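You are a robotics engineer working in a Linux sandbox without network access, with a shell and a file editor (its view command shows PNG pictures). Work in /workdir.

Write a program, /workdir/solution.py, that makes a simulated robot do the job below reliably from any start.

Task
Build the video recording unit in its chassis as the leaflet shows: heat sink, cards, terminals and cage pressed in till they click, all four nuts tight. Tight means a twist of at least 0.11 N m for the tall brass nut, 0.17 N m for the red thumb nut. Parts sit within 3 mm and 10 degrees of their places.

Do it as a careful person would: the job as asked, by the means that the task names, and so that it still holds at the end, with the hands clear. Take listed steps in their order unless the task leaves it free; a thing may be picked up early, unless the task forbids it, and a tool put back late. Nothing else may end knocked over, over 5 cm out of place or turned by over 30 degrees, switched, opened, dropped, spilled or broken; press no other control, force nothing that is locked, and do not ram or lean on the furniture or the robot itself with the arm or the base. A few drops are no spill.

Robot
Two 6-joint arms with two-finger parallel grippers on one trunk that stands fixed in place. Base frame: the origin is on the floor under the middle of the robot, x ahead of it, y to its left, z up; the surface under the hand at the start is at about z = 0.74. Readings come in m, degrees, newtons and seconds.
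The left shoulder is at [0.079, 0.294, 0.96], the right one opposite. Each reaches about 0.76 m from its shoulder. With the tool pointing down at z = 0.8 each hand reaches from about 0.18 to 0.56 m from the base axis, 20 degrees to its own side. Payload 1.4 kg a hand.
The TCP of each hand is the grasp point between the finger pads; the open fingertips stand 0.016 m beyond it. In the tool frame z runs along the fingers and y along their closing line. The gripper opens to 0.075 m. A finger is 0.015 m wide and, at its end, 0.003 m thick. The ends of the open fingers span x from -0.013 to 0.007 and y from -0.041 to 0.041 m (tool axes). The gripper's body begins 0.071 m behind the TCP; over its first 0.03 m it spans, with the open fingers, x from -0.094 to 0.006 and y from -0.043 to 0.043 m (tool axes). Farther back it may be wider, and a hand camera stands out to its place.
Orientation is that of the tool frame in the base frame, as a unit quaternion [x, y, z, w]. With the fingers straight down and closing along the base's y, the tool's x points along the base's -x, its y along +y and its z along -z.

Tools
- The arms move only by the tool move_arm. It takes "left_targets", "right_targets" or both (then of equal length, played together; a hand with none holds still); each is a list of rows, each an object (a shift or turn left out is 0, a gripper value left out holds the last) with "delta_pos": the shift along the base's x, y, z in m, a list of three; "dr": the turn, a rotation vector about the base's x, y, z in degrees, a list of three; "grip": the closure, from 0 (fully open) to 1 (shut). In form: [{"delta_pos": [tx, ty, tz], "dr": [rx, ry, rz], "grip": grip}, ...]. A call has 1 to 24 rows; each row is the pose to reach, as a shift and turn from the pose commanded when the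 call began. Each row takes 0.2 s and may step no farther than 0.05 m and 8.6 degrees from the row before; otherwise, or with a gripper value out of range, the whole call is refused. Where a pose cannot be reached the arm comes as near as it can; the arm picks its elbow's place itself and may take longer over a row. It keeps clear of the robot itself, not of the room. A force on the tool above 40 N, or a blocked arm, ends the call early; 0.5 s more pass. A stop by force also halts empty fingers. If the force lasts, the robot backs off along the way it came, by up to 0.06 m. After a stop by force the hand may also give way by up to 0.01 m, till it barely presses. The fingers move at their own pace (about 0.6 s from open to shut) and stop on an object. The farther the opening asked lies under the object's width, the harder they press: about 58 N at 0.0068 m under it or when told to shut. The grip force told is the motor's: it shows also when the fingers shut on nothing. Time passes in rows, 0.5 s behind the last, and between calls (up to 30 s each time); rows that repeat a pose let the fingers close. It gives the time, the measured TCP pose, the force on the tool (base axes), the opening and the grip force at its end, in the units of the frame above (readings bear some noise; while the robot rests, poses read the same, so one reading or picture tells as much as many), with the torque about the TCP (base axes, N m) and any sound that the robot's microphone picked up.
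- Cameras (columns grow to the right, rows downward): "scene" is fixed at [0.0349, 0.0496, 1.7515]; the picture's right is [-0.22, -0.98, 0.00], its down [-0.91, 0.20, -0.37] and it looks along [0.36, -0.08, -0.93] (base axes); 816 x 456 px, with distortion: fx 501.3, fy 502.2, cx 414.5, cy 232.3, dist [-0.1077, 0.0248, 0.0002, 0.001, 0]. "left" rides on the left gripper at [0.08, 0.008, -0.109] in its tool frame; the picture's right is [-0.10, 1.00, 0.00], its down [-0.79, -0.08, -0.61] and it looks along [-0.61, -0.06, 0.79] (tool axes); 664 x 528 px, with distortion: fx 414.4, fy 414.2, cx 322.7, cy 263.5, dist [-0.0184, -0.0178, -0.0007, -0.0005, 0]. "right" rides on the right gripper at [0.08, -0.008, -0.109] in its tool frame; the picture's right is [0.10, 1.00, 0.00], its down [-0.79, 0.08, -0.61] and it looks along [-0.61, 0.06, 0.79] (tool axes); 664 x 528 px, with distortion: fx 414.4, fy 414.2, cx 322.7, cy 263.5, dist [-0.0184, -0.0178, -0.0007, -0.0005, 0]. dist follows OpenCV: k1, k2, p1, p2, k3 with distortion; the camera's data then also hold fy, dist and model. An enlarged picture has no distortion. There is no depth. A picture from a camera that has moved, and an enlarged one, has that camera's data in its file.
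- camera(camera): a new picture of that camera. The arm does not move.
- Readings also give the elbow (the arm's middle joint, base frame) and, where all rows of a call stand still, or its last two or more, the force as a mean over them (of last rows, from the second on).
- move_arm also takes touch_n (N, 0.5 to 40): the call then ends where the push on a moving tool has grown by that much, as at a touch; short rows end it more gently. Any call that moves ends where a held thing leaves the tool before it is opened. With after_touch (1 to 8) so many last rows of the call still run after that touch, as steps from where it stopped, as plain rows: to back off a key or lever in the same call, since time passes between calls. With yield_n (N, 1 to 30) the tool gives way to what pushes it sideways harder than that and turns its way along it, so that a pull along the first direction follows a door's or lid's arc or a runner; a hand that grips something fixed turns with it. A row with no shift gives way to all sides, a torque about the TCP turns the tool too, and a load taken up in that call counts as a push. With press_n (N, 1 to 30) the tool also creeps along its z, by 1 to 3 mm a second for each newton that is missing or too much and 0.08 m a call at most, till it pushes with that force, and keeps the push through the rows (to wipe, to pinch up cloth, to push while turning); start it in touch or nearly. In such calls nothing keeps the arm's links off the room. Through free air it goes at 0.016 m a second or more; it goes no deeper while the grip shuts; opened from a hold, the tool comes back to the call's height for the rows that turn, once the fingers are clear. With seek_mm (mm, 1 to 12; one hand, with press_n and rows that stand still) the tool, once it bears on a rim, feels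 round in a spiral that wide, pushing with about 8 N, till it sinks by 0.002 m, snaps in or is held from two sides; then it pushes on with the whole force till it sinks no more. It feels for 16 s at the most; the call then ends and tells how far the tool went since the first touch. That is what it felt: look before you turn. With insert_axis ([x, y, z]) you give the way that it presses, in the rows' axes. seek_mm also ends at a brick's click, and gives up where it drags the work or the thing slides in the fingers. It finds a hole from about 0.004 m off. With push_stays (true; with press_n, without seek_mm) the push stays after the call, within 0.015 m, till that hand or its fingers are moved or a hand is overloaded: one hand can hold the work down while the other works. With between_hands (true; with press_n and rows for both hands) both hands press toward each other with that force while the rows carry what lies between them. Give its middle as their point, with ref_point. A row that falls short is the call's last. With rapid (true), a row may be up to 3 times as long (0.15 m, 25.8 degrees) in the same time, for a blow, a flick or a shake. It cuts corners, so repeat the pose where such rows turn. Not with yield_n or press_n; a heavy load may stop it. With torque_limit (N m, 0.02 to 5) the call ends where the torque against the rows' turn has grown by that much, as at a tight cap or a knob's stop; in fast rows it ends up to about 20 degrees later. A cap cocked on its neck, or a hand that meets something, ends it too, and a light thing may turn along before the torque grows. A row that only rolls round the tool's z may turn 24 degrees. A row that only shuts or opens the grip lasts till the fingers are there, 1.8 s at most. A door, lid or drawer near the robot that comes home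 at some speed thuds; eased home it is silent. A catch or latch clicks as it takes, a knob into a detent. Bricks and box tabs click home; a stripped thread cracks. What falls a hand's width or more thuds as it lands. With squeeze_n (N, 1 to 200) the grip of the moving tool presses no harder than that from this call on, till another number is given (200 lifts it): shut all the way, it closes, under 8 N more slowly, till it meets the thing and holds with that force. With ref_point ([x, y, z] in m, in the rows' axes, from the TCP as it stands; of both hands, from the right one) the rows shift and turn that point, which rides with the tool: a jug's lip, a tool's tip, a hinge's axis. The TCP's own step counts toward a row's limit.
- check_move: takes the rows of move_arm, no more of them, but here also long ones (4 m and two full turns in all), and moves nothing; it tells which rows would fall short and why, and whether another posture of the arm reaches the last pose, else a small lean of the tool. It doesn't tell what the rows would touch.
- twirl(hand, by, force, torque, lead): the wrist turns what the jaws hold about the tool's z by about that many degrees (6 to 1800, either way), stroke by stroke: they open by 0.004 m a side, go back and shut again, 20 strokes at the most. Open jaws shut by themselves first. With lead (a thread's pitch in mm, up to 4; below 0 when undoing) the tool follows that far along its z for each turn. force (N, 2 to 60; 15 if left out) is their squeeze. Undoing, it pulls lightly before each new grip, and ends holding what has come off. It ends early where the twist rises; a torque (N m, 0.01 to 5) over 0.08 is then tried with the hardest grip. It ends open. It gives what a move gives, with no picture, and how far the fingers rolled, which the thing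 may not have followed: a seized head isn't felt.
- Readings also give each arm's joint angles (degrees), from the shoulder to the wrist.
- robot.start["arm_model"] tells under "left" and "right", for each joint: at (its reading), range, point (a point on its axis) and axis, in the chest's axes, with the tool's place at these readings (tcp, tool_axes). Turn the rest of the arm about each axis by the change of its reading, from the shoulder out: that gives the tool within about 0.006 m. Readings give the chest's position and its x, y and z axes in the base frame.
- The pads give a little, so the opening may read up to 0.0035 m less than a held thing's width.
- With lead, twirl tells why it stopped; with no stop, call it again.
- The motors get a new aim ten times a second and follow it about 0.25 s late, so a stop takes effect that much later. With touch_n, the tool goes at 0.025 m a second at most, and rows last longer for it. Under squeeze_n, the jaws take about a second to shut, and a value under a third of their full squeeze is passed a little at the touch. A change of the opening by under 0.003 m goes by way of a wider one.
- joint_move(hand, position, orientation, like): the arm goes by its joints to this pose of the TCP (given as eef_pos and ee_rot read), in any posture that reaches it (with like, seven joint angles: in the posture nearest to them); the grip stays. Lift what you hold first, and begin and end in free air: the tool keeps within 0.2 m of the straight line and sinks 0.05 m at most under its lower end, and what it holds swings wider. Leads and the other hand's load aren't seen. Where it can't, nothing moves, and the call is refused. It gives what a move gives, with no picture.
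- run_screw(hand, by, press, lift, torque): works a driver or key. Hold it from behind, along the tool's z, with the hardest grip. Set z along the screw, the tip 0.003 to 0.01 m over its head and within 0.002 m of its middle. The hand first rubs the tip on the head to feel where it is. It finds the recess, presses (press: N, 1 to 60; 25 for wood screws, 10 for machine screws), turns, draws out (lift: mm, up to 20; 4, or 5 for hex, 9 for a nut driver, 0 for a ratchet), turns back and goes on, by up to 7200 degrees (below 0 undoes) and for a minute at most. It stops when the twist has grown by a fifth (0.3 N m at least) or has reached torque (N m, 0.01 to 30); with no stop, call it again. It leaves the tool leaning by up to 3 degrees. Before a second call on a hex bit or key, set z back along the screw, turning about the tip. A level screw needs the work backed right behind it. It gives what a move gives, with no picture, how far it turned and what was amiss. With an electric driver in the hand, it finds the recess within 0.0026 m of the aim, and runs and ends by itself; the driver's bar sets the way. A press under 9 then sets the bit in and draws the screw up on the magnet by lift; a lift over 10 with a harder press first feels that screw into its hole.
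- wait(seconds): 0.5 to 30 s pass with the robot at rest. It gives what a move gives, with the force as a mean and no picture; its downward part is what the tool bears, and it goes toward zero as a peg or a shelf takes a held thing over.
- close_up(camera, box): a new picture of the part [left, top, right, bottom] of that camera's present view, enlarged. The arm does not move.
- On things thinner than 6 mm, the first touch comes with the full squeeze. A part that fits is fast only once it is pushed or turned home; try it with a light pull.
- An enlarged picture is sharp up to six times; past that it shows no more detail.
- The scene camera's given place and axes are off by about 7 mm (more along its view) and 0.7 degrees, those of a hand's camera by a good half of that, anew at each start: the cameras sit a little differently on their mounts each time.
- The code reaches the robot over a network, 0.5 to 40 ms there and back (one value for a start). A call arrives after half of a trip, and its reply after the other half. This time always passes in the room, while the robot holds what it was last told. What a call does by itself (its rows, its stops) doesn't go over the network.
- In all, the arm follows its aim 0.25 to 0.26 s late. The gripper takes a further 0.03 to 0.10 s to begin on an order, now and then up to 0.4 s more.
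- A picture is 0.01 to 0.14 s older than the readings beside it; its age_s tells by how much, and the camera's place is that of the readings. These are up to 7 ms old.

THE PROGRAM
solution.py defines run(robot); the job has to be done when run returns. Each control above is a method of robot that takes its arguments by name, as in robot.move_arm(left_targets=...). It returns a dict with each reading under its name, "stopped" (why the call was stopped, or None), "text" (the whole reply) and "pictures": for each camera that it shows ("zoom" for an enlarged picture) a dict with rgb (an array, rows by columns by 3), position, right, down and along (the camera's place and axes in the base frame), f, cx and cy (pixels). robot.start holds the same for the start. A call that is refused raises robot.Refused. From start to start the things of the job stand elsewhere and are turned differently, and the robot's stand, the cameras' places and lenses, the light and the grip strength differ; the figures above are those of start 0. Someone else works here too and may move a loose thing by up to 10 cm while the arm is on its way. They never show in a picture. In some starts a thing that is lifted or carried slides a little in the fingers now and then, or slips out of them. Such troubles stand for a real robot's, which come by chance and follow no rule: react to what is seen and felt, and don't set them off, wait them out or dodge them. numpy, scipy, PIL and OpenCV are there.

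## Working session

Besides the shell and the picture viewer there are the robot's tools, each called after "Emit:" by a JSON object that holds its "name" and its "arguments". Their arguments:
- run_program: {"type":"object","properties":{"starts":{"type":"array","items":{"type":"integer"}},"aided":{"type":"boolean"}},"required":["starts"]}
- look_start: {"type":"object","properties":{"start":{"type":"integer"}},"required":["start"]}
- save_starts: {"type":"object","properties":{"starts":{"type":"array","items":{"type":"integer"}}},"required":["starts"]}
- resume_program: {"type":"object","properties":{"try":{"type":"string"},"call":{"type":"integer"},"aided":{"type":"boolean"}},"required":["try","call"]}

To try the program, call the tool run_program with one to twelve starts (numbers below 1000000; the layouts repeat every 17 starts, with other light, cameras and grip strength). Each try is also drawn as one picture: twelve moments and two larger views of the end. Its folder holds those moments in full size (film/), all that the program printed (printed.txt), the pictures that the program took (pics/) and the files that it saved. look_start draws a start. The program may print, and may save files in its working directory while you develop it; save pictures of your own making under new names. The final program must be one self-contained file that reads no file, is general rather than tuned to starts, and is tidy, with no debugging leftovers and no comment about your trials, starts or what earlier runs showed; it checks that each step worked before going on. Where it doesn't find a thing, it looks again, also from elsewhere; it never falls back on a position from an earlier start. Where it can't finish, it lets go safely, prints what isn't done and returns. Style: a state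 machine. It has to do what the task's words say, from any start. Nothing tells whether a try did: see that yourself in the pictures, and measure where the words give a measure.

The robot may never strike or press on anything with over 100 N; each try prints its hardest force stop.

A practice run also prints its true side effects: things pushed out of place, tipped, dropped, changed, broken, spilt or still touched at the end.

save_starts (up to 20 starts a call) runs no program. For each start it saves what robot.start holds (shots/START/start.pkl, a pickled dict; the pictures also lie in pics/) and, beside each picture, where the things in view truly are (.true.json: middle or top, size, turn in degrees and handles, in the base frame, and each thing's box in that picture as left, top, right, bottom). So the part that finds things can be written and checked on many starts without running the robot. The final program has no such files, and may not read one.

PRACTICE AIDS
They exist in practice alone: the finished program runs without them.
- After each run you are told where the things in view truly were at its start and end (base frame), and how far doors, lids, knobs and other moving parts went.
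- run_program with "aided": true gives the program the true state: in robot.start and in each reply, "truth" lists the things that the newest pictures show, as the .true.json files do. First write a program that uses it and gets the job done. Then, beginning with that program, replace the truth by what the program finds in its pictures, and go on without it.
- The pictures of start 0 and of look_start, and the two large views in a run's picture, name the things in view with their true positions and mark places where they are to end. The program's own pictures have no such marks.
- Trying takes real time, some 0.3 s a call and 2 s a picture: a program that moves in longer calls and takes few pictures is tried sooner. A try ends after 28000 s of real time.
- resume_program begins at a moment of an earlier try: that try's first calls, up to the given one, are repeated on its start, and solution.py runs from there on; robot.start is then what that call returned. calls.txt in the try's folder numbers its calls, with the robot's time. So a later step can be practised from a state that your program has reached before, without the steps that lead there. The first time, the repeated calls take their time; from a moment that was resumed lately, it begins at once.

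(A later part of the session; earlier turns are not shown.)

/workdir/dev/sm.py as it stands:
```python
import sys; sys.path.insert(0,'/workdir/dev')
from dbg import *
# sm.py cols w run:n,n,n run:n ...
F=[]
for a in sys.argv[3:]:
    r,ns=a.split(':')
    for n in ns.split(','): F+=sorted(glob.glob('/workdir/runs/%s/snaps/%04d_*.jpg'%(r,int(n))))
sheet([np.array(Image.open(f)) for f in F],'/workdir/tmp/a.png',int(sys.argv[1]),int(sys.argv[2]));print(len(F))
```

```bash
cd /workdir; cat src/j_bench.py
```

```text
# ------------------------------------------------------------------------------------------- what lies where

# For each kind of part: how many there are, the colours that give it away and the least area (mm^2) of each.
SIGNS = {"lid": (1, {"black": 6000}), "board": (1, {"pcb": 1500}), "cage": (1, {"teal": 1500}),
         "disk": (2, {"label": 2000}), "filter": (1, {"blue": 100}), "memory card": (1, {"blue": 150}),
         "power card": (1, {"red": 40, "yellow": 40}), "fan": (1, {"black": 200}), "heat sink": (1, {"steel": 150}),
         "coin cell": (1, {"steel": 50}), "terminal": (2, {"green": 60}), "brass nut": (2, {"brass": 60}),
         "red nut": (2, {"red": 100})}
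KEPT_IN = {"disk a": "disk", "disk b": "disk", "filter": "filter", "memory card": "memory card", "coin cell": "coin cell"}
FIELD_CELL = 2.5
FIELD = np.stack(np.meshgrid(np.arange(-315, 150, FIELD_CELL), np.arange(-365, 430, FIELD_CELL), [0], indexing="ij"), -1)[:, :, 0]
CELLS_SEARCHED = FIELD[4::6, 4::6].reshape(-1, 3)
FOG = Model([box((-330, 140), (-380, 430), (0, 92), "fog")])
OFF_TABLE = Model([box((-900, TABLE_FRONT - 3), (-900, 900), (TABLE_Z - 2, TABLE_Z), "floor")])


class Thing:
    """A part, its pose in the world (in the tool's frame while it is held) and the eye that found it there.
    A part that is aloft may lie on other things, so that it takes two pictures to tell its height."""

    def __init__(self, kind, T, eye=None, aloft=False):
        self.kind, self.T, self.eye, self.aloft = kind, T, eye, aloft
        self.seated, self.located, self.doubts = False, False, 0

    @property
    def model(self):
        return MODELS[self.kind]

    @property
    def middle(self):
        return apply(self.T, self.model.middle)


def silhouettes(view, covers):
    """The pixels that these models take up."""
    mask = np.zeros(view.size[::-1], np.uint8)
    for model, T in covers:
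        local = inv(view.T) @ T
        for solid in model.solids:
            q = apply(local, solid.corners)
            front, behind = q[q[:, 2] > 15], q[q[:, 2] <= 15]
            if len(front):
                a, b = np.repeat(front, len(behind), 0), np.tile(behind, (len(front), 1))
                q = np.vstack([front, a + (b - a) * (a[:, 2:] - 15) / (a[:, 2:] - b[:, 2:])])
                cv2.fillConvexPoly(mask, cv2.convexHull((view.centre + view.f * q[:, :2] / q[:, 2:]).astype(np.int32)), 1)
    return cv2.dilate(mask, np.ones((7, 7))) > 0


def on_field(view, image, z):
    """A picture's values at the cells of the field, taken at that height; 0 outside the picture."""
    return cv2.remap(np.float32(image), np.float32(view.pixels(FIELD + z * Z)), None, cv2.INTER_LINEAR)


def leads(kind, view, odds, free, base=0.0, apart=1.7):
    """The places where the colours of a kind of part show, the likeliest first, so many of its radii apart."""
    model = MODELS[kind]
    z = base + min(model.high[2] / 2, 8 if model.radius < 60 else 40)
    size = int(1.3 * model.radius / FIELD_CELL) | 1
    strength = np.min([cv2.boxFilter(on_field(view, np.clip(2.5 * odds[..., COLOURS.index(colour)] - 0.75, 0, 1) * free, z),
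                                     -1, (size, size), normalize=False) * FIELD_CELL ** 2 / area
                       for colour, area in SIGNS[kind][1].items()], 0)
    strength = cv2.blur(strength, (size // 2 | 1,) * 2)
    places = []
    while strength.max() > 1 and len(places) < 150:
        place = FIELD[np.unravel_index(strength.argmax(), strength.shape)]
        places.append(place + z * Z)
        strength[np.linalg.norm(FIELD - place, axis=2) < apart * model.radius] = 0
    return places


def around(place, radius):
    return place + radius * np.vstack([np.eye(3), -np.eye(3)])


def overlap(a, b):
    """Whether one part, as the eye that found it saw it, lies mostly within the outline of another."""
    return a.eye is not None and b.model.hides(apply(inv(b.T), a.eye), apply(inv(b.T) @ a.T, a.model.skin), 4).mean() > 0.7


class Bench:
    """The parts that are known to lie on the table or to sit in the unit."""

    def __init__(self, kit):
        self.place_trunk(kit, kit)
        self.things = [Thing(kind, pose((*HOLDERS[holder][0], 0))) for holder, kind in KEPT_IN.items()]
        self.looks, self.misses = [], []

    def place_trunk(self, *kits):
        """Goes by the mean of what the two arms take for the kit's pose."""
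        self.trunk, self.cache = inv(blend(*kits, 0.5)), {}

    def loose(self, kind):
        return [thing for thing in self.things if thing.kind == kind and not thing.seated]

    def missing(self, kind):
        return SIGNS[kind][0] - sum(thing.kind == kind for thing in self.things)

    def forget(self, thing):
        """A part is gone from its place, so what earlier pictures covered counts no more."""
        self.things, self.looks = [other for other in self.things if other is not thing], []

    def doubtful_neighbour(self, thing, place):
        """The other thing that is nearest to a part or a place, if it is near and known from one picture only."""
        def distance(other):
            return np.linalg.norm((np.array([thing.middle, place]) - other.middle)[:, :2], axis=1).min() - other.model.radius

        others = [other for other in self.things if other is not thing and other.eye is not None and not other.seated]
        return min((other for other in others if distance(other) < 75), key=distance, default=None)

    def remembered(self, name, things, make):
        key = [(thing.kind, thing.T.tobytes()) for thing in things]
        if self.cache.get(name, [None])[0] != key:
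            self.cache.pop(name, None)
            self.cache[name] = key, make([(thing.model, thing.T) for thing in things])
        return self.cache[name][1]

    def relief(self, but=None):
        return self.remembered(("relief", but is None), [thing for thing in self.things if thing is not but],
                               lambda models: Relief([*models, (TRUNK, self.trunk)]))

    def fog(self):
        """The relief to keep to while parts may lie anywhere."""
        return self.remembered("fog", [thing for thing in self.things if thing.seated],
                               lambda models: Relief([*models, (FOG, HERE), (TRUNK, self.trunk)]))

    def unit(self):
        """The mat and the chassis with what has been built in."""
        def joined(models):
            return Model(KIT.solids + [solid.moved(T) for model, T in models for solid in model.solids],
                         [apply(T, mark) for model, T in models for mark in model.marks], 2.0)

        return self.remembered("unit", [thing for thing in self.things if thing.seated], joined)

    def covers(self, eye, place, radius, but=None):
        """The pieces of things that may stand between the eye and a ball."""
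        covers = []
        for model, T in [(FIXTURES, HERE), *self.solid_things(but)]:
            middles, way = apply(T, model.balls[0]) - eye, place - eye
            share = np.clip(middles @ way / (way @ way), 0, 1)
            near = np.linalg.norm(middles - np.outer(share, way), axis=1) < model.balls[1] + radius * share + 3
            if near.any():
                covers.append((Model([solid for solid, keep in zip(model.solids, near) if keep], halo=0.4), T))
        return covers

    def look(self, arm, points=None):
        """A picture, enlarged to some points if any are given, with its pose corrected by the fixed things in sight."""
        view = arm.picture()
        views = [view] if points is None else [view, arm.picture(points)]
        score = register(arm, views, [(thing.model, thing.T) for thing in self.things if not thing.seated], self.unit())
        if score and len(arm.whites) < 5:
            plain = ~silhouettes(view, [*arm.cover(), (FIXTURES, HERE), *self.solid_things()])
            plain = (on_field(view, plain, 0) > 0.99) & (ground(FIELD) == 0)
            if plain.sum() > 1500:
                arm.whites.append(np.median(shades(on_field(view, view.rgb, 0)[plain]), 0))
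        return views[-1], score

    def solid_things(self, but=None):
        return [(CHASSIS, HERE), (SURROUNDINGS, HERE), (TRUNK_SEEN, self.trunk)] + [
            (thing.model, thing.T) for thing in self.things if thing is not but]

    def base(self, place, radius, but=None):
        """The height of what a part at this place would lie on, if that is not the mat or the table."""
        heights = self.relief(but).height(ring(place, 0.5 * radius))
        return float(np.median(heights)) if np.median(heights) > 2 else TABLE_Z

    def identify(self, arm, view, kind, place, known=None, base=TABLE_Z):
        """The best fit of a part near a place."""
        model = MODELS[kind]
        covers = arm.cover() + self.covers(view.T[:3, 3], place, 1.5 * model.radius, known)
        if known and known.located:
            found = confirmed(model, view, known.T, covers, arm.white)
        else:
            found = recognise(kind, view, place, covers, arm.white, known and known.T, base)
        if kind == "lid":
            found.T = right_way_round(found.T, [view], [covers])
        if known and "nut" in kind:
            debug("  ranged", (ranged(model, view, found.T, covers) - found.T)[:3, 3].round(1))  #d
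            found.T = ranged(model, view, found.T, covers)
        snap(f"{kind} {found.score:.2f} c{found.colour:.2f} s{found.shown:.2f}", view, [(model, found.T)], covers)  #d
        return found

    def triangulate(self, thing, views, whites, hands):
        """The best fit of a part to two pictures from different sides, at whatever height it lies."""
        model, starts = thing.model, [thing.T]
        covers = [self.covers(view.T[:3, 3], thing.middle, 1.5 * model.radius, thing) for view in views]
        for k, view in enumerate(views):
            T = recognise(thing.kind, view, thing.middle, covers[k], whites[k], None, self.base(thing.middle, model.radius, thing)).T
            way = unit(apply(T, model.middle) - view.T[:3, 3])
            poses = [shifted(T, d * way) for d in np.arange(-21, 22, 1.5)]
            starts += [T for _, T in slide(model, views[1 - k], poses, 1.2, 0.6, covers[1 - k])[:1]]
        fits = [fit(model, views, T, trust(8, 10), blurs_for(model), covers[0] + covers[1]) for T in starts]
        best = max(fits, key=lambda found: found.score + 0.03 * (found is fits[0]))
        if thing.kind == "lid":
            best.T = right_way_round(best.T, views, [hand + others for hand, others in zip(hands, covers)])
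        for k, view in enumerate(views):  #d
            snap(f"two views {best.score:.2f}", view, [(model, best.T)], covers[k])  #d
        return max((judged(model, copy.copy(best), *each) for each in zip(views, covers, whites)), key=lambda found: found.colour)

    def rummage(self, arm, view, kind, near):
        """Seeks a lost part on top of the unit, the holders and the other parts. Tells whether it was found."""
        radius = MODELS[kind].radius
        alike = [thing for thing in self.things if thing.kind == kind]
        taken = silhouettes(view, [*arm.cover(), (OFF_TABLE, HERE), (SURROUNDINGS, HERE), (TRUNK_SEEN, self.trunk)]
                            + [(thing.model, thing.T) for thing in alike])
        level = max(self.base(near, 60), 0)
        places = leads(kind, view, colour_odds(view.smooth(), arm.white), ~taken, level, 1.0)
        for place in sorted(places, key=lambda place: np.linalg.norm((place - near)[:2]))[:24]:
            if in_picture(arm, arm.T[None], around(place, 0.5 * radius)).mean() > 0.6:
                base = self.base(place, radius)
                found = self.identify(arm, arm.picture(around(place, 1.5 * radius + 6)), kind, place, base=base)
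                thing = Thing(kind, found.T, view.T[:3, 3], True)
                debug(f"  rummage {kind} at {place.round()}: {found.score:.2f} c{found.colour:.2f} s{found.shown:.2f}")  #d
                if convincing(found) and not self.refuted(thing) and not any(overlap(thing, other) for other in alike):
                    self.things.append(thing)
                    return True
        return False

    def buried(self, thing, T):
        """Whether a part at T would lie largely inside other things or the ground."""
        points = apply(T, thing.model.skin)
        return (points[:, 2] < self.relief(thing).height(points) - 2.5).mean() > 0.27

    def refuted(self, thing):
        """Whether such a part cannot lie there, or a closer look has shown twice that it does not."""
        missed = sum(kind == thing.kind and np.linalg.norm(place - thing.middle) < 10 for kind, place in self.misses)
        return missed > 1 or thing.model.radius < 50 and self.buried(thing, thing.T)

    def examine(self, arm, view):
        """Follows up the leads to missing parts in a picture, and notes what the picture has covered."""
        odds, zooms, open_leads = colour_odds(view.smooth(), arm.white), [], []
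        taken = silhouettes(view, [*arm.cover(), (OFF_TABLE, HERE), *self.solid_things()])
        for kind in SIGNS:
            radius = MODELS[kind].radius
            for place in leads(kind, view, odds, ~taken)[:self.missing(kind) + 1] if self.missing(kind) > 0 else ():
                way = view.T[:3, 3] - place
                if self.missing(kind) == 0 or np.linalg.norm(way) > 480 + radius:
                    continue
                if unit(way)[2] < 0.45 or in_picture(arm, arm.T[None], around(place, 0.5 * radius)).mean() < 0.6:
                    open_leads.append(place)
                    continue
                if not any(np.linalg.norm(place - spot) < 0.4 * size and 1 <= size / radius < 1.6 for spot, size, _ in zooms[-1:]):
                    zooms.append((place, radius, arm.picture(around(place, 1.5 * radius + 6))))
                found = self.identify(arm, zooms[-1][2], kind, place)
                debug(f"  lead {kind} at {place.round()}: {found.score:.2f} c{found.colour:.2f} s{found.shown:.2f}")  #d
                admitted = convincing(found) and self.admit(Thing(kind, found.T, view.T[:3, 3]))
                if admitted or radius > 50 and found.score > 0.6 and found.colour > 0.4:
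                    taken |= silhouettes(view, [(MODELS[kind], found.T)])
                if not admitted and found.score > 0.5 and found.colour > 0.3:
                    open_leads.append(place)
        seen = self.in_sight(arm, arm.T[None])[0].astype(float)
        for place in open_leads:
            seen[np.linalg.norm(CELLS_SEARCHED - place, axis=1) < 25] = -1
        self.looks.append((view.T[:3, 3], seen))

    def admit(self, thing):
        """Takes a newly found part in, unless it floats or is only a piece of a larger one."""
        larger = [other for other in self.things if other.model.radius >= thing.model.radius]
        if apply(thing.T, thing.model.corners)[:, 2].min() > 12 or self.refuted(thing) or any(overlap(thing, other) for other in larger):
            return False
        self.things = [other for other in self.things if other.seated or other.model.radius > thing.model.radius
                       or not overlap(other, thing)] + [thing]
        return True

    def in_sight(self, arm, poses):
        """For each tool pose: which cells the hand's camera sees from near and from above."""
        eyes, cells = (poses @ arm.mount)[:, :3, 3], CELLS_SEARCHED + 6 * Z
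        way = eyes[:, None] - cells
        distance = np.linalg.norm(way, axis=2)
        seen = in_picture(arm, poses, cells) & (distance < 470) & (way[..., 2] > 0.62 * distance)
        relief = self.relief()
        for eye, row in zip(eyes, seen):
            row[row] = relief.shows(eye, cells[row])
        return seen

    def best_vantage(self, arm, interest, rng):
        """The tool pose that shows most of the interesting cells from a new side, and how much that is."""
        interest = interest * (self.relief().height(CELLS_SEARCHED) < 16) + 1e-9
        for _, seen in self.looks:
            interest = interest * np.choose((seen + 1).astype(int), (2, 1, 0.12))
        interest = np.minimum(interest, 6)
        targets = CELLS_SEARCHED[rng.choice(len(interest), 700, p=interest / interest.sum())]
        poses = vantages(arm, targets, (240, 400), rng, 48)[:110]
        poses = poses[self.fog().room(poses, arm.shell()) > TRANSIT_ROOM]
        poses = poses[apply(inv(self.trunk), (poses @ arm.mount)[:, :3, 3])[:, 0] > 170]
        if not len(poses):
            return None, 0.0
        worth = self.in_sight(arm, poses) * interest
        eyes = (poses @ arm.mount)[:, :3, 3]
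        for eye, seen in self.looks:
            alike = np.exp(-np.linalg.norm(eyes - eye, axis=1) ** 2 / 110 ** 2)
            worth *= 1 - 0.9 * np.outer(alike, seen != 0)
        gain = worth.sum(1) / (1 + np.abs(arm.readings(poses) - arm.q).max(1) / 300)
        return poses[gain.argmax()], gain.max()

    def side_vantage(self, arm, place, radius, eyes, rng):
        """The tool pose that best shows a place from another side than the eyes did, and how good it is."""
        for farthest, slant in ((270, 45), (330, 55), (400, 64)):
            poses = vantages(arm, np.tile(place, (700, 1)), (180 + radius, farthest + 1.5 * radius), rng, slant)[:120]
            poses = poses[self.fog().room(poses, arm.shell()) > TRANSIT_ROOM]
            if len(poses) > 20:
                break
        if not len(poses):
            return None, 0.0
        points, relief = around(place, 0.7 * radius), self.relief()
        worth = in_picture(arm, poses, points).mean(1) ** 2 * 270 / farthest
        for k, eye in enumerate((poses @ arm.mount)[:, :3, 3]):
            worth[k] *= (0.1 + relief.shows(eye, points + 0.3 * radius * Z).mean()) * unit(eye - place)[2]
            worth[k] *= min([angle(eye - place, other - place) for other in eyes] + [45])
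        return poses[worth.argmax()], worth.max()
```

```bash
cd /workdir; python dev/sm.py 4 400 034_start139:402,413,430,440,441,478,507; grep -n "heat sink" runs/034_start139/debug.txt | head -12
```

```text
8
10:  15   22.6   lead heat sink at [  38. -150.    8.]: 0.51 c0.77 s1.00
11:  16   22.6   lead heat sink at [  72. -172.    8.]: 0.52 c0.77 s0.36
14:  18   22.6 search left gains [263, 261] missing ['lid', 'cage', 'power card', 'fan', 'heat sink', 'terminal', 'brass nut', 'red nut']
17:  22   38.0   lead heat sink at [128. 202.   8.]: 0.70 c0.84 s0.77
286: 398  799.0 == heat sink [ 6.  39.  12.6]
297: 408  826.0 TROUBLE in grip: the fingers did not close on the heat sink
309: 418  848.7 TROUBLE in grip: the fingers did not close on the heat sink
317: 430  866.1   located heat sink 0.33 c0.00 s0.00 at [142.5 160.9 -15.1] up [ 0.47 -0.55  0.69]
318: 430  866.1 search left gains [208, 73] missing ['heat sink']
320: 433  869.3   lead heat sink at [148. 215.   8.]: 0.52 c0.65 s1.00
321: 433  869.3 search left gains [33, 15] missing ['heat sink']
324: 439  879.9   lead heat sink at [148. 202.   8.]: 0.82 c0.80 s0.68
```

View /workdir/tmp/a.png

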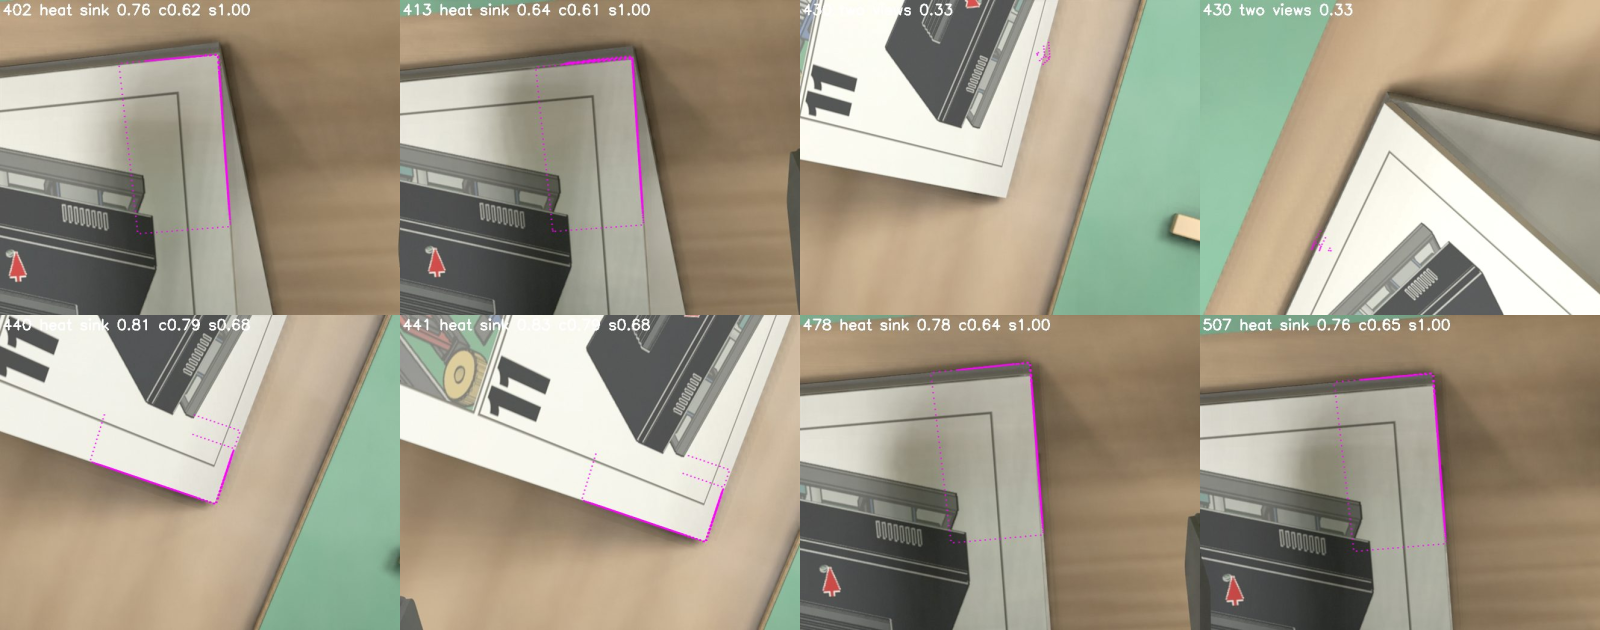

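```bash
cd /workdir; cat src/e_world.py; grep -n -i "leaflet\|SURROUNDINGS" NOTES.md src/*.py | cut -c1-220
```

```text
# ------------------------------------------------------------------------------------------------- free space

GRID_LOW, GRID_SIZE = np.array([-620, -700]), np.array([960, 1400])
RINGS = (0, 1, 2, 3, 5, 8, 12, 18)
HERE = np.eye(4)


def stamp(heights, model, T):
    """Raises a height map (tenths of a mm, one cell for each mm) to the top of a model."""
    for solid in model.solids:
        corners = apply(T, solid.corners)[:, :2] - GRID_LOW
        low, high = (np.clip(np.round(v).astype(int), 0, GRID_SIZE) for v in (corners.min(0), corners.max(0) + 1))
        x, y = np.ogrid[low[0]:high[0], low[1]:high[1]]
        top, bottom = np.full((x.size, y.size), 1e3), -1e3
        for a, b, c, d in solid.planes @ inv(T):
            level = -(a * (x + GRID_LOW[0]) + b * (y + GRID_LOW[1]) + d - 0.3 * np.hypot(a, b))
            if c >= -1e-6:
                top = np.minimum(top, level / max(c, 1e-6))
            else:
                bottom = np.maximum(bottom, level / c)
        window = heights[low[0]:high[0], low[1]:high[1]]
        window[:] = np.maximum(window, np.where(top > bottom, 10 * top, -1e4))


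@functools.cache
def bare_heights():
    heights = np.full(GRID_SIZE, 10 * TABLE_Z, np.int16)
    heights[:int(TABLE_FRONT) - GRID_LOW[0] - 15] = -2000
    stamp(heights, KIT, HERE)
    stamp(heights, SURROUNDINGS, HERE)
    return heights


def ground(points):
    """The height of the mat or the table at these places."""
    x, y = np.asarray(points)[..., 0], np.asarray(points)[..., 1]
    return np.where((x > MAT[0][0]) & (x < MAT[0][1]) & (y > MAT[1][0]) & (y < MAT[1][1]), 0.0, TABLE_Z)


class Relief:
    """The highest thing within each of some distances from every place on the table."""

    def __init__(self, things, alone=False):
        heights = np.zeros(GRID_SIZE, np.int16) if alone else bare_heights().copy()
        for model, T in things:
            stamp(heights, model, T)
        levels = [heights]
        for r in range(1, RINGS[-1] + 1):
            heights = cv2.dilate(heights, cv2.getStructuringElement((cv2.MORPH_CROSS, cv2.MORPH_RECT)[r % 2], (3, 3)))
            if r in RINGS:
                levels.append(heights)
        self.levels = cv2.merge(levels).reshape(-1, len(RINGS))

    @staticmethod
    def cells(points):
        x, y = (np.clip(points[..., k] + (0.5 - GRID_LOW[k]), 0, GRID_SIZE[k] - 1).astype(np.int32) for k in (0, 1))
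        return x * GRID_SIZE[1] + y

    def height(self, points, ring=0):
        return self.levels[self.cells(points), ring] / 10

    def clearance(self, points):
        """How far points are from the nearest thing, up to the widest ring; negative under a surface."""
        over = points[..., 2:].astype(np.float32) - np.float32(0.1) * self.levels.take(self.cells(points), 0)
        nearest = np.minimum(over[..., 0], RINGS[-1])
        for k in range(1, len(RINGS)):
            nearest = np.minimum(nearest, np.maximum(over[..., k], RINGS[k - 1] + 0.5))
        return nearest

    def room(self, poses, shell):
        """The least clearance, beyond their allowances, of a shell's points at each of a stack of poses."""
        result = [np.zeros(0)]
        count = max(60000 // len(shell), 1)
        for k in range(0, len(poses), count):
            T = np.asarray(poses[k:k + count], np.float32)
            points = shell[:, :3] @ T[:, :3, :3].transpose(0, 2, 1) + T[:, None, :3, 3]
            result.append((self.clearance(points) - shell[:, 3]).min(1))
        return np.concatenate(result)

    def shows(self, eye, points):
        """Whether points are in plain sight from the eye."""
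        way = eye - points
        probes = points + np.arange(12, 160, 7)[:, None, None] * way
        return (self.height(probes, 2) < probes[..., 2]).all(0)


def surface(solids, spacing):
    """Points spread over the faces of solids."""
    points = []
    for solid in solids:
        for a, b, c in solid.corners[ConvexHull(solid.corners).simplices]:
            n = int(2 * max(np.linalg.norm(b - a), np.linalg.norm(c - a)) / spacing) + 1
            u, v = np.array([(i, j) for i in range(n + 1) for j in range(n + 1 - i)]).T[..., None] / n
            points.append(a + u * (b - a) + v * (c - a))
    ridges = along([ridge for solid in solids for ridge in solid.ridges()], spacing)[0]
    points = np.vstack([ridges, *points])
    first = np.unique(np.floor(points / spacing), axis=0, return_index=True)[1]
    return np.vstack([solid.corners for solid in solids] + [points[first]])


def shell_of(points, allowance):
    return np.c_[points, np.broadcast_to(allowance, len(points))].astype(np.float32)


@functools.cache
def hand_parts(side, rough):
    """Points on one finger and on the rest of the hand, each with the clearance that it needs at the least."""
    finger, body = finger_solids(0)[len(FINGER) - 1:], body_solids(side)
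    if rough:
        points = [np.unique(np.vstack([s.corners for s in solids]), axis=0) for solids in (finger[:4], body[:1] + body[3:])]
        points[0] = np.vstack([points[0], along([r for s in finger[:4] for r in s.ridges() if np.ptp(r[:, 2]) > 1], 9)[0]])
    else:
        points = [np.vstack([surface(finger[:2], 3), surface(finger[2:], 7)]), surface(body, 9)]
    return [shell_of(p, np.interp(-p[:, 2], (-16, 0, 15, 60, 200), (0, 0.3, 1.5, 3.5, 6))) for p in points]


def hand_shell(side, width, rough=False):
    """Points on the hand, with its fingers at one opening or at each of several."""
    finger, body = hand_parts(side, rough)
    finger = np.vstack([finger + np.float32([0, each / 2, 0, 0]) for each in np.atleast_1d(width)])
    return np.vstack([finger, finger * np.float32([1, -1, 1, 1]), body])


def swept_shell(side, width):
    """The hand with its fingers anywhere between an opening and the widest one."""
    return hand_shell(side, np.linspace(width, WIDEST, 2 + int(max(WIDEST - width, 0) // 12)))
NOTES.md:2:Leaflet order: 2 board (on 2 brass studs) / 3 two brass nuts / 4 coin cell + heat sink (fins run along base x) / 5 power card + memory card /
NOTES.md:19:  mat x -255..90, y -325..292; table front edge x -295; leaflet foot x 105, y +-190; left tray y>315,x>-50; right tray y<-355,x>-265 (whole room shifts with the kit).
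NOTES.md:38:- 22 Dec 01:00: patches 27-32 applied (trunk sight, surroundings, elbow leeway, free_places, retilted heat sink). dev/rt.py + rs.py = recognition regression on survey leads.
src/b_models.py:105:SURROUNDINGS = Model([box((-30, 300), (318, 700), (TABLE_Z, 31), "tray"), box((-10, 280), (345, 700), (31, 55), "cloth"),
src/c_vision.py:122:        """For each of some directions, how much more a pixel is an edge with that normal than its surroundings."""
src/e_world.py:31:    stamp(heights, SURROUNDINGS, HERE)
src/j_bench.py:159:        return [(CHASSIS, HERE), (SURROUNDINGS, HERE), (TRUNK_SEEN, self.trunk)] + [
src/j_bench.py:204:        taken = silhouettes(view, [*arm.cover(), (OFF_TABLE, HERE), (SURROUNDINGS, HERE), (TRUNK_SEEN, self.trunk)]
src/p_job.py:23:LEAFLET = [Seat("board", BOARD_AT, STUD_TOP), *(Seat("brass nut", (*stud, TOP), STUD_TOP, "thread") for stud in STUDS),
src/p_job.py:63:    """How far one step of the leaflet has got."""
src/p_job.py:78:        self.todo, self.now = list(LEAFLET), Progress()
```

```bash
cd /workdir; cat src/i_search.py; ls shots | tr '\n' ' '
```

```text
# ---------------------------------------------------------------------------------------------- finding the parts

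CELLS, SHIFTS, FINE, SPINS = 10, 8, 4, 24
HALF_TURN = [np.eye(3), spin(180 * Z)]
SYMMETRIES = {"heat sink": HALF_TURN, "power card": HALF_TURN, "memory card": HALF_TURN, "filter": HALF_TURN,
              "terminal": HALF_TURN, "cage": HALF_TURN, "disk": HALF_TURN, "coin cell": HALF_TURN,
              "fan": [R @ spin(a * X) for R in HALF_TURN for a in (0, 90, 180, 270)]}
ROUND = {"brass nut": Z, "red nut": Z, "coin cell": Y}
ALWAYS_UPRIGHT = ("board", "lid")


def facing(direction):
    """A rotation whose z axis is the given direction."""
    return spin(swing(Z, direction))


def sight_lines(kind):
    """Directions from which a part looks different (its own frame)."""
    if kind in ROUND:
        return [spin(a * X) @ Z for a in range(0, 181, 12)]
    k = np.arange(170) + 0.5
    z = 1 - 2 * k / len(k)
    lines = np.c_[np.sqrt(1 - z * z)[:, None] * np.c_[np.cos(2.39996 * k), np.sin(2.39996 * k)], z]
    merit = np.array([lines @ R.T @ (0.3, 0.5, 0.8) for R in SYMMETRIES.get(kind, HALF_TURN[:1])])
    return lines[(merit[0] > merit.max(0) - 0.12) & ((z > 0.2) | (kind not in ALWAYS_UPRIGHT))]


@functools.lru_cache(3)
def templates(kind):
    """Rotations of a part relative to a camera, and for each the edges and colours that it shows, cell by cell."""
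    model, side = MODELS[kind], 2 * CELLS + 3
    cell, distance = model.radius / CELLS, max(280, 4 * model.radius)
    grid = np.array([(u, v, 0) for u in np.arange(-CELLS, CELLS, 0.7) for v in np.arange(-CELLS, CELLS, 0.7)])
    rotations, blocks = [], []
    turns = np.array([spin(a * Z) for a in np.arange(SPINS) * 360 / SPINS])
    for line in sight_lines(kind):
        R, eye = facing(-line), model.middle + distance * line
        p, t = model.outline(eye)
        keep = ~model.hides(eye, p)
        p, t = (p[keep] - model.middle) @ R, t[keep] @ R
        names = model.colours_seen(eye, model.middle + cell * grid @ R.T)
        places = np.vstack([p * distance / (distance + p[:, 2:]) / cell, grid[names != ""]])
        weights = np.r_[np.hypot(t[:, 0], t[:, 1]) * model.step / cell, np.full(len(places) - len(p), 0.49)]
        normals = np.arctan2(t[:, 0], -t[:, 1]) / np.pi + 2 * np.arange(SPINS)[:, None] / SPINS
        planes = np.c_[np.round(normals * DIRECTIONS).astype(int) % DIRECTIONS,
                       np.tile([DIRECTIONS + COLOURS.index(n) for n in names[names != ""]], (SPINS, 1))]
        u, v = np.clip(np.round(places @ turns[:, :2].transpose(0, 2, 1)).astype(int) + CELLS + 1, 0, side - 1).T
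        rows = np.broadcast_to(np.arange(SPINS)[:, None], planes.shape)
        block_ = sparse.csr_matrix((np.tile(weights, SPINS).astype(np.float32),
                                    (rows.ravel(), ((planes * side + v.T) * side + u.T).ravel())),
                                   (SPINS, (DIRECTIONS + len(COLOURS)) * side * side))
        block_.data = np.minimum(block_.data, np.where(block_.indices < DIRECTIONS * side * side, 1, 2)).astype(np.float32)
        blocks.append(block_)
        rotations.append(turns @ R.T)
    return np.vstack(rotations), sparse.vstack(blocks).tocsr()


def hidden(view, pixels, covers, depth):
    """Which pixels are outside the picture or show one of the covers nearer than depth."""
    eye, ends = view.T[:3, 3], view.T[:3, 3] + depth * view.rays(pixels)
    result = ~view.inside(pixels, 0)
    for model, T in covers:
        result |= model.hides(apply(inv(T), eye), apply(inv(T), ends), model.halo)
    return result


def rough_poses(kind, view, place, covers, white, count):
    """The poses near a place that best explain the edges and colours there, whichever way up."""
    model, eye = MODELS[kind], view.T[:3, 3]
    cell, distance, side = model.radius / CELLS, np.linalg.norm(place - eye), 2 * (CELLS + SHIFTS) + 3
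    R = view.T[:3, :3] @ facing(view.T[:3, :3].T @ (place - eye))
    patch_ = view.redrawn(R, FINE * distance / cell, FINE * side)
    J = patch_.tensor(0)
    planes = [edge_strength(J, k * np.pi / DIRECTIONS) for k in range(DIRECTIONS)]
    planes = [cv2.dilate(p, np.ones((5, 5))) for p in planes]
    planes = np.dstack([p - 0.15 - 0.5 * cv2.blur(p, (31, 31)) for p in planes] + [COLOUR_WEIGHT * colour_odds(patch_.rgb, white)])
    planes = planes.reshape(side, FINE, side, FINE, -1).mean((1, 3))
    centres = FINE * np.stack(np.meshgrid(np.arange(side), np.arange(side)), -1).reshape(-1, 2) + (FINE - 1) / 2
    pixels = view.pixels(eye + 100 * patch_.rays(centres))
    planes[hidden(view, pixels, covers, (place - eye) @ view.T[:3, 2]).reshape(side, side)] = 0
    windows = np.lib.stride_tricks.sliding_window_view(planes.transpose(2, 0, 1), (2 * SHIFTS + 1,) * 2, (1, 2))
    rotations, matrix = templates(kind)
    scores = matrix @ windows.reshape(-1, (2 * SHIFTS + 1) ** 2).astype(np.float32)
    rotations, best = R @ rotations, scores.max(1)
    lean = np.degrees(np.arccos(np.clip(np.abs(rotations[:, 2]).max(1), 0, 1)))
    merit = best - 0.004 * best.max() * np.maximum(lean - 8, 0)
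    if kind in ALWAYS_UPRIGHT:
        merit[rotations[:, 2, 2] < 0.85] = -np.inf
    poses = []
    while len(poses) < count and np.isfinite(merit.max()):
        k = merit.argmax()
        dv, du = np.divmod(scores[k].argmax(), 2 * SHIFTS + 1)
        middle = place + cell * R @ (du - SHIFTS, dv - SHIFTS, 0)
        poses.append(pose(middle - rotations[k] @ model.middle, rotations[k]))
        merit[likeness(kind, rotations, rotations[k]) < 22] = -np.inf
    return poses


def likeness(kind, rotations, R):
    """The angle between each of a stack of rotations and R, apart from turns that leave the part the same."""
    twins = np.array([R @ S for S in SYMMETRIES.get(kind, HALF_TURN[:1])])
    if kind in ROUND:
        cosines = (rotations @ ROUND[kind]) @ (twins @ ROUND[kind]).T
    else:
        cosines = (np.einsum("...ij,kij->...k", rotations, twins) - 1) / 2
    return np.degrees(np.arccos(np.clip(cosines.max(-1), -1, 1)))


def lowered(model, T, way, base):
    """The pose moved along a direction till the part touches the mat, the table or a level base."""
    for _ in range(3):
        points = apply(T, model.skin)
        T = shifted(T, -way / way[2] * np.percentile(points[:, 2] - np.maximum(ground(points), base), 1))
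    return T


def levelled(kind, T):
    """The nearest pose in which the part lies square, and the angle to it."""
    model, up = MODELS[kind], T[2, :3]
    ups = [sign * axis for axis in np.eye(3) for sign in (1, -1)]
    if kind in ROUND:
        ups = [ROUND[kind], -ROUND[kind], unit(up - (up @ ROUND[kind]) * ROUND[kind] + 1e-9 * X)]
    turn = swing(T[:3, :3] @ max(ups, key=lambda axis: axis @ up), Z)
    return turned(T, turn, apply(T, model.middle)), np.linalg.norm(turn)


def colour_match(model, T, view, covers, white):
    """The mean odds of the model's colours where it shows, and that area in squared radii and as a share."""
    eye, middle = view.T[:3, 3], apply(T, model.middle)
    steps = np.linspace(-1, 1, 41) * model.radius
    points = middle + np.stack(np.meshgrid(steps, steps, [0]), -1).reshape(-1, 3) @ facing(middle - eye).T
    names = model.colours_seen(apply(inv(T), eye), apply(inv(T), points))
    pixels = view.pixels(points[names != ""])
    shown = ~hidden(view, pixels, covers, (middle - eye) @ view.T[:3, 2])
    if shown.sum() < 10:
        return 0.0, 0.0, 0.0
    u, v = np.round(pixels[shown]).astype(int).T
    odds = colour_odds(view.smooth()[v, u][None], white)[0]
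    odds = odds[np.arange(len(u)), [COLOURS.index(n) for n in names[names != ""][shown]]]
    return float(odds.mean()), len(u) / 400, float(shown.mean())


def judged(model, found, view, covers, white):
    """Adds to a fit how well the colours agree, which share of the part shows, and a merit to compare fits by.
    A large part whose edges all fit may have lost its colour in the glare."""
    found.colour, area, found.shown = colour_match(model, found.T, view, covers, white)
    length = found.count * model.step / model.radius * max(len(model.edges()[0]) / 750, 1)
    found.merit = CELLS * (found.score - 0.3) * length + COLOUR_WEIGHT * CELLS ** 2 * found.colour * area
    if model.radius > 50 and found.score > 0.78:
        found.colour = max(found.colour, 0.5)
    return found


def blurs_for(model):
    return tuple(np.geomspace(model.radius / CELLS, max(0.22, model.radius / 150), 5))


def refined(kind, view, T, covers, white, base, near=0):
    """Fits a part that lies loose, square on the ground if the picture allows that."""
    model, eye = MODELS[kind], view.T[:3, 3]
    blurs = blurs_for(model)[near:]
    T = lowered(model, T, apply(T, model.middle) - eye, base)
    found = fit(model, [view], T, trust((10, 10, 3), 15), blurs, covers, most=250)
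    square, lean = levelled(kind, found.T)
    if lean < 25:
        square = lowered(model, square, apply(square, model.middle) - eye, base)
        prior = trust((5, 5, 3 if base > 0 else 0.5), (0.4, 0.4, 10))
        square = fit(model, [view], square, prior, blurs[2 * (lean < 4):], covers, most=250)
        found = square if square.score > found.score - 0.03 else found
    return judged(model, found, view, covers, white)


def retilted(kind, view, T, covers, white, base):
    """Fits of a part that is tilted otherwise than at T, for long parallel edges may match at a wrong tilt."""
    model, middle = MODELS[kind], apply(T, MODELS[kind].middle)
    axes, way = facing(middle - view.T[:3, 3]), middle - view.T[:3, 3]
    turns = itertools.product(range(-24, 25, 8), range(-24, 25, 8), (-5, 0, 5))
    poses = [lowered(model, turned(T, axes @ turn, middle), way, base) for turn in turns]
    return [refined(kind, view, start, covers, white, base, 2)
            for _, start in slide(model, view, poses, 0.4 * model.radius, model.radius / 30, covers)[:5]]


def confirmed(model, view, T, covers, white):
    """Fits a part closely to a pose that is already well known."""
    return judged(model, fit(model, [view], T, trust(1.5, 2), blurs_for(model)[2:], covers), view, covers, white)


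def ranged(model, view, T, covers):
    """In a flat view the ground tells little of a part's distance. Gives the pose moved along the line of sight
    by as much as the part's size in the picture clearly asks for."""
    middle, sized = apply(T, model.middle), Fit(T)
    for near in (2, 3):
        sized = fit(model, [view], sized.T, trust(10, 0.4), blurs_for(model)[near:], covers, bias=0)
    way = apply(sized.T, model.middle) - middle
    clear = sized.score > 0.7 and unit(view.T[:3, 3] - middle)[2] < 0.8
    return shifted(T, clear * way * (1 - 1.5 / max(np.linalg.norm(way), 1.5)))


def hole_sign(view, T, place, covers):
    """1 if a picture shows a hole at this place of the top of a lid at T, -1 if it shows none, 0 if it cannot tell."""
    grid = np.stack(np.meshgrid(np.arange(-12, 13), np.arange(-12, 13), [0]), -1)[:, :, 0]
    points, radii = apply(T, grid + place), np.linalg.norm(grid, axis=2)
    pixels, depth = view.pixels(points), (points[12, 12] - view.T[:3, 3]) @ view.T[:3, 2] - 12
    unseen = hidden(view, pixels.reshape(-1, 2), [*covers, (MODELS["lid"], T)], depth).reshape(radii.shape)
    if unseen[radii < 4.5].any():
        return 0
    shade = shades(cv2.remap(view.rgb, np.float32(pixels), None, cv2.INTER_LINEAR)).mean(2)
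    shade = cv2.blur(np.where(unseen, np.median(shade[~unseen]), shade), (2, 2))
    darkness = cv2.morphologyEx(shade, cv2.MORPH_BLACKHAT, np.ones((11, 11)))
    return int(darkness[radii < 4].max() > 0.3) - int(darkness[radii < 7].max() < 0.15)


def right_way_round(T, views, covers):
    """The lid's pose, turned by half if the pictures show its holes at the other end."""
    def holes(T):
        return sum(hole_sign(view, T, at(*post, LID_HEIGHT), each) for view, each in zip(views, covers) for post in POSTS)

    return max((T, T @ pose(R=HALF_TURN[1])), key=holes)


def convincing(found):
    return found.score > 0.64 and found.colour > 0.05 and found.shown > 0.55 and found.score + 0.3 * found.colour > 0.8


def recognise(kind, view, place, covers, white, known=None, base=TABLE_Z):
    """The best fit of a part near a place. A known pose that still fits is only refined."""
    model, fits = MODELS[kind], []
    if kind == "board" and np.linalg.norm((place - RAILS)[:2]) < 45:
        base = RAILS[2]
    if known is not None:
        fits = [refined(kind, view, known, covers, white, base)]
        if fits[0].score > (0.78 if kind == "heat sink" else 0.7) and fits[0].colour > 0.05:
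            return fits[0]
        best = max(fits[0], confirmed(model, view, known, covers, white), key=lambda found: found.score)
        if best.score > 0.6 and best.colour > 0.5 and gap(best.T, known, model.middle)[0] < 5:
            return best
    fits += [refined(kind, view, T, covers, white, base) for T in rough_poses(kind, view, place, covers, white, 7)]
    best = max(fits, key=lambda found: found.merit)
    for start in sorted(fits, key=lambda found: -found.merit)[:4]:
        if kind == "heat sink" and 0.3 < best.score < 0.78 and best.colour > 0.2 and best.shown > 0.5:
            best = max([best] + retilted(kind, view, start.T, covers, white, base), key=lambda found: found.merit)
    if kind == "disk" and best.T[2, 2] < -0.5:
        best.T = turned(best.T, 180 * best.T[:3, 0], apply(best.T, model.middle))
    if kind == "lid" and known is not None and gap(best.T, known)[1] > 90:
        best.T = best.T @ pose(R=HALF_TURN[1])
    return best
0 1 10 11 12 13 14 15 16 2 3 4 5 6 7 8 9 
```

```bash
cd /workdir; sed -n 85,125p src/b_models.py; cat dev/dbg.py | head -60; cat dev/off.py | head -40; ls runs/034_start139/states | head -20
```

```text
                 paints=[barrel(at(0, y, 17.5), 1.5, 1, "steel") for y in places]
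                 + [block((0, y), (11, 2.8), (8.2, 12.2), "black") for y in places])


def cage_model():
    solids = [block((0, 0), (108, 54), (0, 2.3), "teal"), block((0, 0), (44, 3.8), (2.3, 40), "teal")]
    return Model(solids + [s for y in (-16, 16) for s in socket((0, y), (102.2, 16.6), (2.3, 22), 2.8, 1.5, "teal")])


def lid_model():
    under, plate = SHOULDER_Z - LID_Z, LID_HEIGHT + 4
    solids = fence((0, 0), (137, 197), 2, (0, under), "black")
    solids += [block((0, 0), (137, 197), (under, LID_HEIGHT), "black"), block((0, 0), (28, 89.6), (LID_HEIGHT, plate), "steel")]
    solids += [block((6.3 * k, 0), (2.8, 89.6), (plate, 83), "steel") for k in range(-2, 3)]
    return Model(solids, [ring(at(x, y, LID_HEIGHT), 3.1) for x, y in POSTS], 2.0)


CHASSIS = Model(chassis_solids(), step=2.0)
FIXTURES = Model(holder_solids())
KIT = Model(CHASSIS.solids + FIXTURES.solids + [box(*MAT, (TABLE_Z, 0), "mat")], step=2.0)
SURROUNDINGS = Model([box((-30, 300), (318, 700), (TABLE_Z, 31), "tray"), box((-10, 280), (345, 700), (31, 55), "cloth"),
                      box((-272, 25), (-700, -362), (TABLE_Z, 31), "tray"), box((-255, 10), (-700, -385), (31, 55), "cloth"),
                      box((25, 400), (-700, -338), (TABLE_Z, 30), "cloth"),
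                      Solid([(x, y, z) for x, z in ((117, TABLE_Z), (218, 260), (290, 260), (320, TABLE_Z)) for y in (-235, 196)], "paper")])
TRUNK = Model([box((-200, 152), (-380, 380), (500, 855), "trunk")]
              + [barrel(at(60, y, 500), 78, 530, "trunk") for y in (-300, 300)])
TRUNK_EDGE = (165.0, 862.0)
TRUNK_SEEN = Model([box((-200, TRUNK_EDGE[0]), (-360, 360), (TRUNK_EDGE[1] - 15, TRUNK_EDGE[1]), "trunk")])
MODELS = {
    "board": board_model(),
    "brass nut": Model([barrel(at(0, 0, 0), 5.5, 13, "brass"), barrel(at(0, 0, 13), 7.75, 9, "brass")],
                       [ring(at(0, 0, z), 2.35) for z in (0, 22)], 0.6),
    "coin cell": Model([barrel(at(0, -1.6, 10), 10, 3.2, "steel", 1)], step=0.7),
    "heat sink": Model([block((0, 0), (32, 32), (0, 4.3), "steel")]
                       + [block((0, 30 * (k / 7 - 0.5)), (32, 2), (4.3, 18.3), "steel") for k in range(8)], step=1.0),
    "power card": Model([block((0, 0), (42, 2), (0, 32), "red"), block((0, 0), (16, 10), (10.8, 28.8), "yellow")]
                        + [block((x, 0), (6, 4.7), (10.8, 28.8), "black") for x in (-15, 15)], step=0.7),
    "memory card": Model([block((0, 0), (2, 54), (0, 28), "blue")]
                         + [block((0, 12.7 * (k - 1.5)), (4.4, 10), (10, 25), "black") for k in range(4)], step=1.0),
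    "terminal": terminal_model(),
    "fan": Model([block((0, 0), (9.5, 39.7), (0.15, 39.85), "black")],
import numpy as np, cv2, pickle, glob, sys, types
from PIL import Image
np.empty(30_000_000,'u1')
np.set_printoptions(precision=2,suppress=True,linewidth=170)
def load(names=None):
    m=types.ModuleType('S'); sys.modules['S']=m
    for f in sorted(glob.glob('/workdir/src/*.py')):
        if names is None or f.split('/')[-1][0] in names: exec(compile(open(f).read(),f,'exec'),m.__dict__)
    return m
def draw(S,view,items,covers=(),gamma=0.7,scale=1):
    im=np.clip((view.rgb/255)**gamma*270,0,255).astype('u1')
    if scale!=1: im=cv2.resize(im,None,fx=scale,fy=scale,interpolation=cv2.INTER_CUBIC)
    cols=[(255,0,255),(0,255,255),(255,255,0),(255,0,0),(0,0,255),(255,128,0)]
    for k,(m,T) in enumerate(items):
        p,t=S.seen_edges(m,T,view,[c for c in covers if c[0] is not m],5000)
        if not len(p): continue
        for u in (view.pixels(S.apply(T,p))+.5)*scale-.5:
            cv2.circle(im,(int(u[0]*16),int(u[1]*16)),10,cols[k%6],-1,cv2.LINE_AA,4)
    return im
def sheet(ims,path,cols=2,w=None):
    if w: ims=[cv2.resize(i,(w,int(i.shape[0]*w/i.shape[1])),interpolation=cv2.INTER_AREA) for i in ims]
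    h=max(i.shape[0] for i in ims);w=max(i.shape[1] for i in ims)
    W=np.zeros((h*((len(ims)+cols-1)//cols),w*cols,3),'u1')
    for j,i in enumerate(ims): W[(j//cols)*h:(j//cols)*h+i.shape[0],(j%cols)*w:(j%cols)*w+i.shape[1]]=i
    Image.fromarray(W).save(path)
import sys,time,json,os; sys.path.insert(0,'/workdir/dev')
import runner
from runner import *
globals().update({k:v for k,v in S.__dict__.items() if not k.startswith('_') and k!='run'})
S.debug=lambda *a:print(*a);S.snap=S.trace=lambda *a:None
from data import KIND,verdict
def truth(n):
    seen={}
    for c in ['scene','left','right']:
        for t in json.load(open(f'/workdir/shots/{n%17}/pics/000_{c}.true.json'))['things']: seen[(t['name'],tuple(t['centre']))]=t
    T=list(seen.values());K=np.array(next(t for t in T if t['name']=='dust filter')['centre'])*1000+(195,-17.85,0);K[2]=750
    return T,K
0038_next_step.pkl
0038_plan.pkl
0038_search.pkl
0075_next_step.pkl
0075_plan.pkl
0075_search.pkl
0108_reach_nut.pkl
0215_next_step.pkl
0215_plan.pkl
0215_search.pkl
0233_plan.pkl
0252_plan.pkl
0287_locate.pkl
0295_reach_nut.pkl
0367_next_step.pkl
0367_plan.pkl
0367_search.pkl
0398_next_step.pkl
0398_plan.pkl
0398_search.pkl
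```

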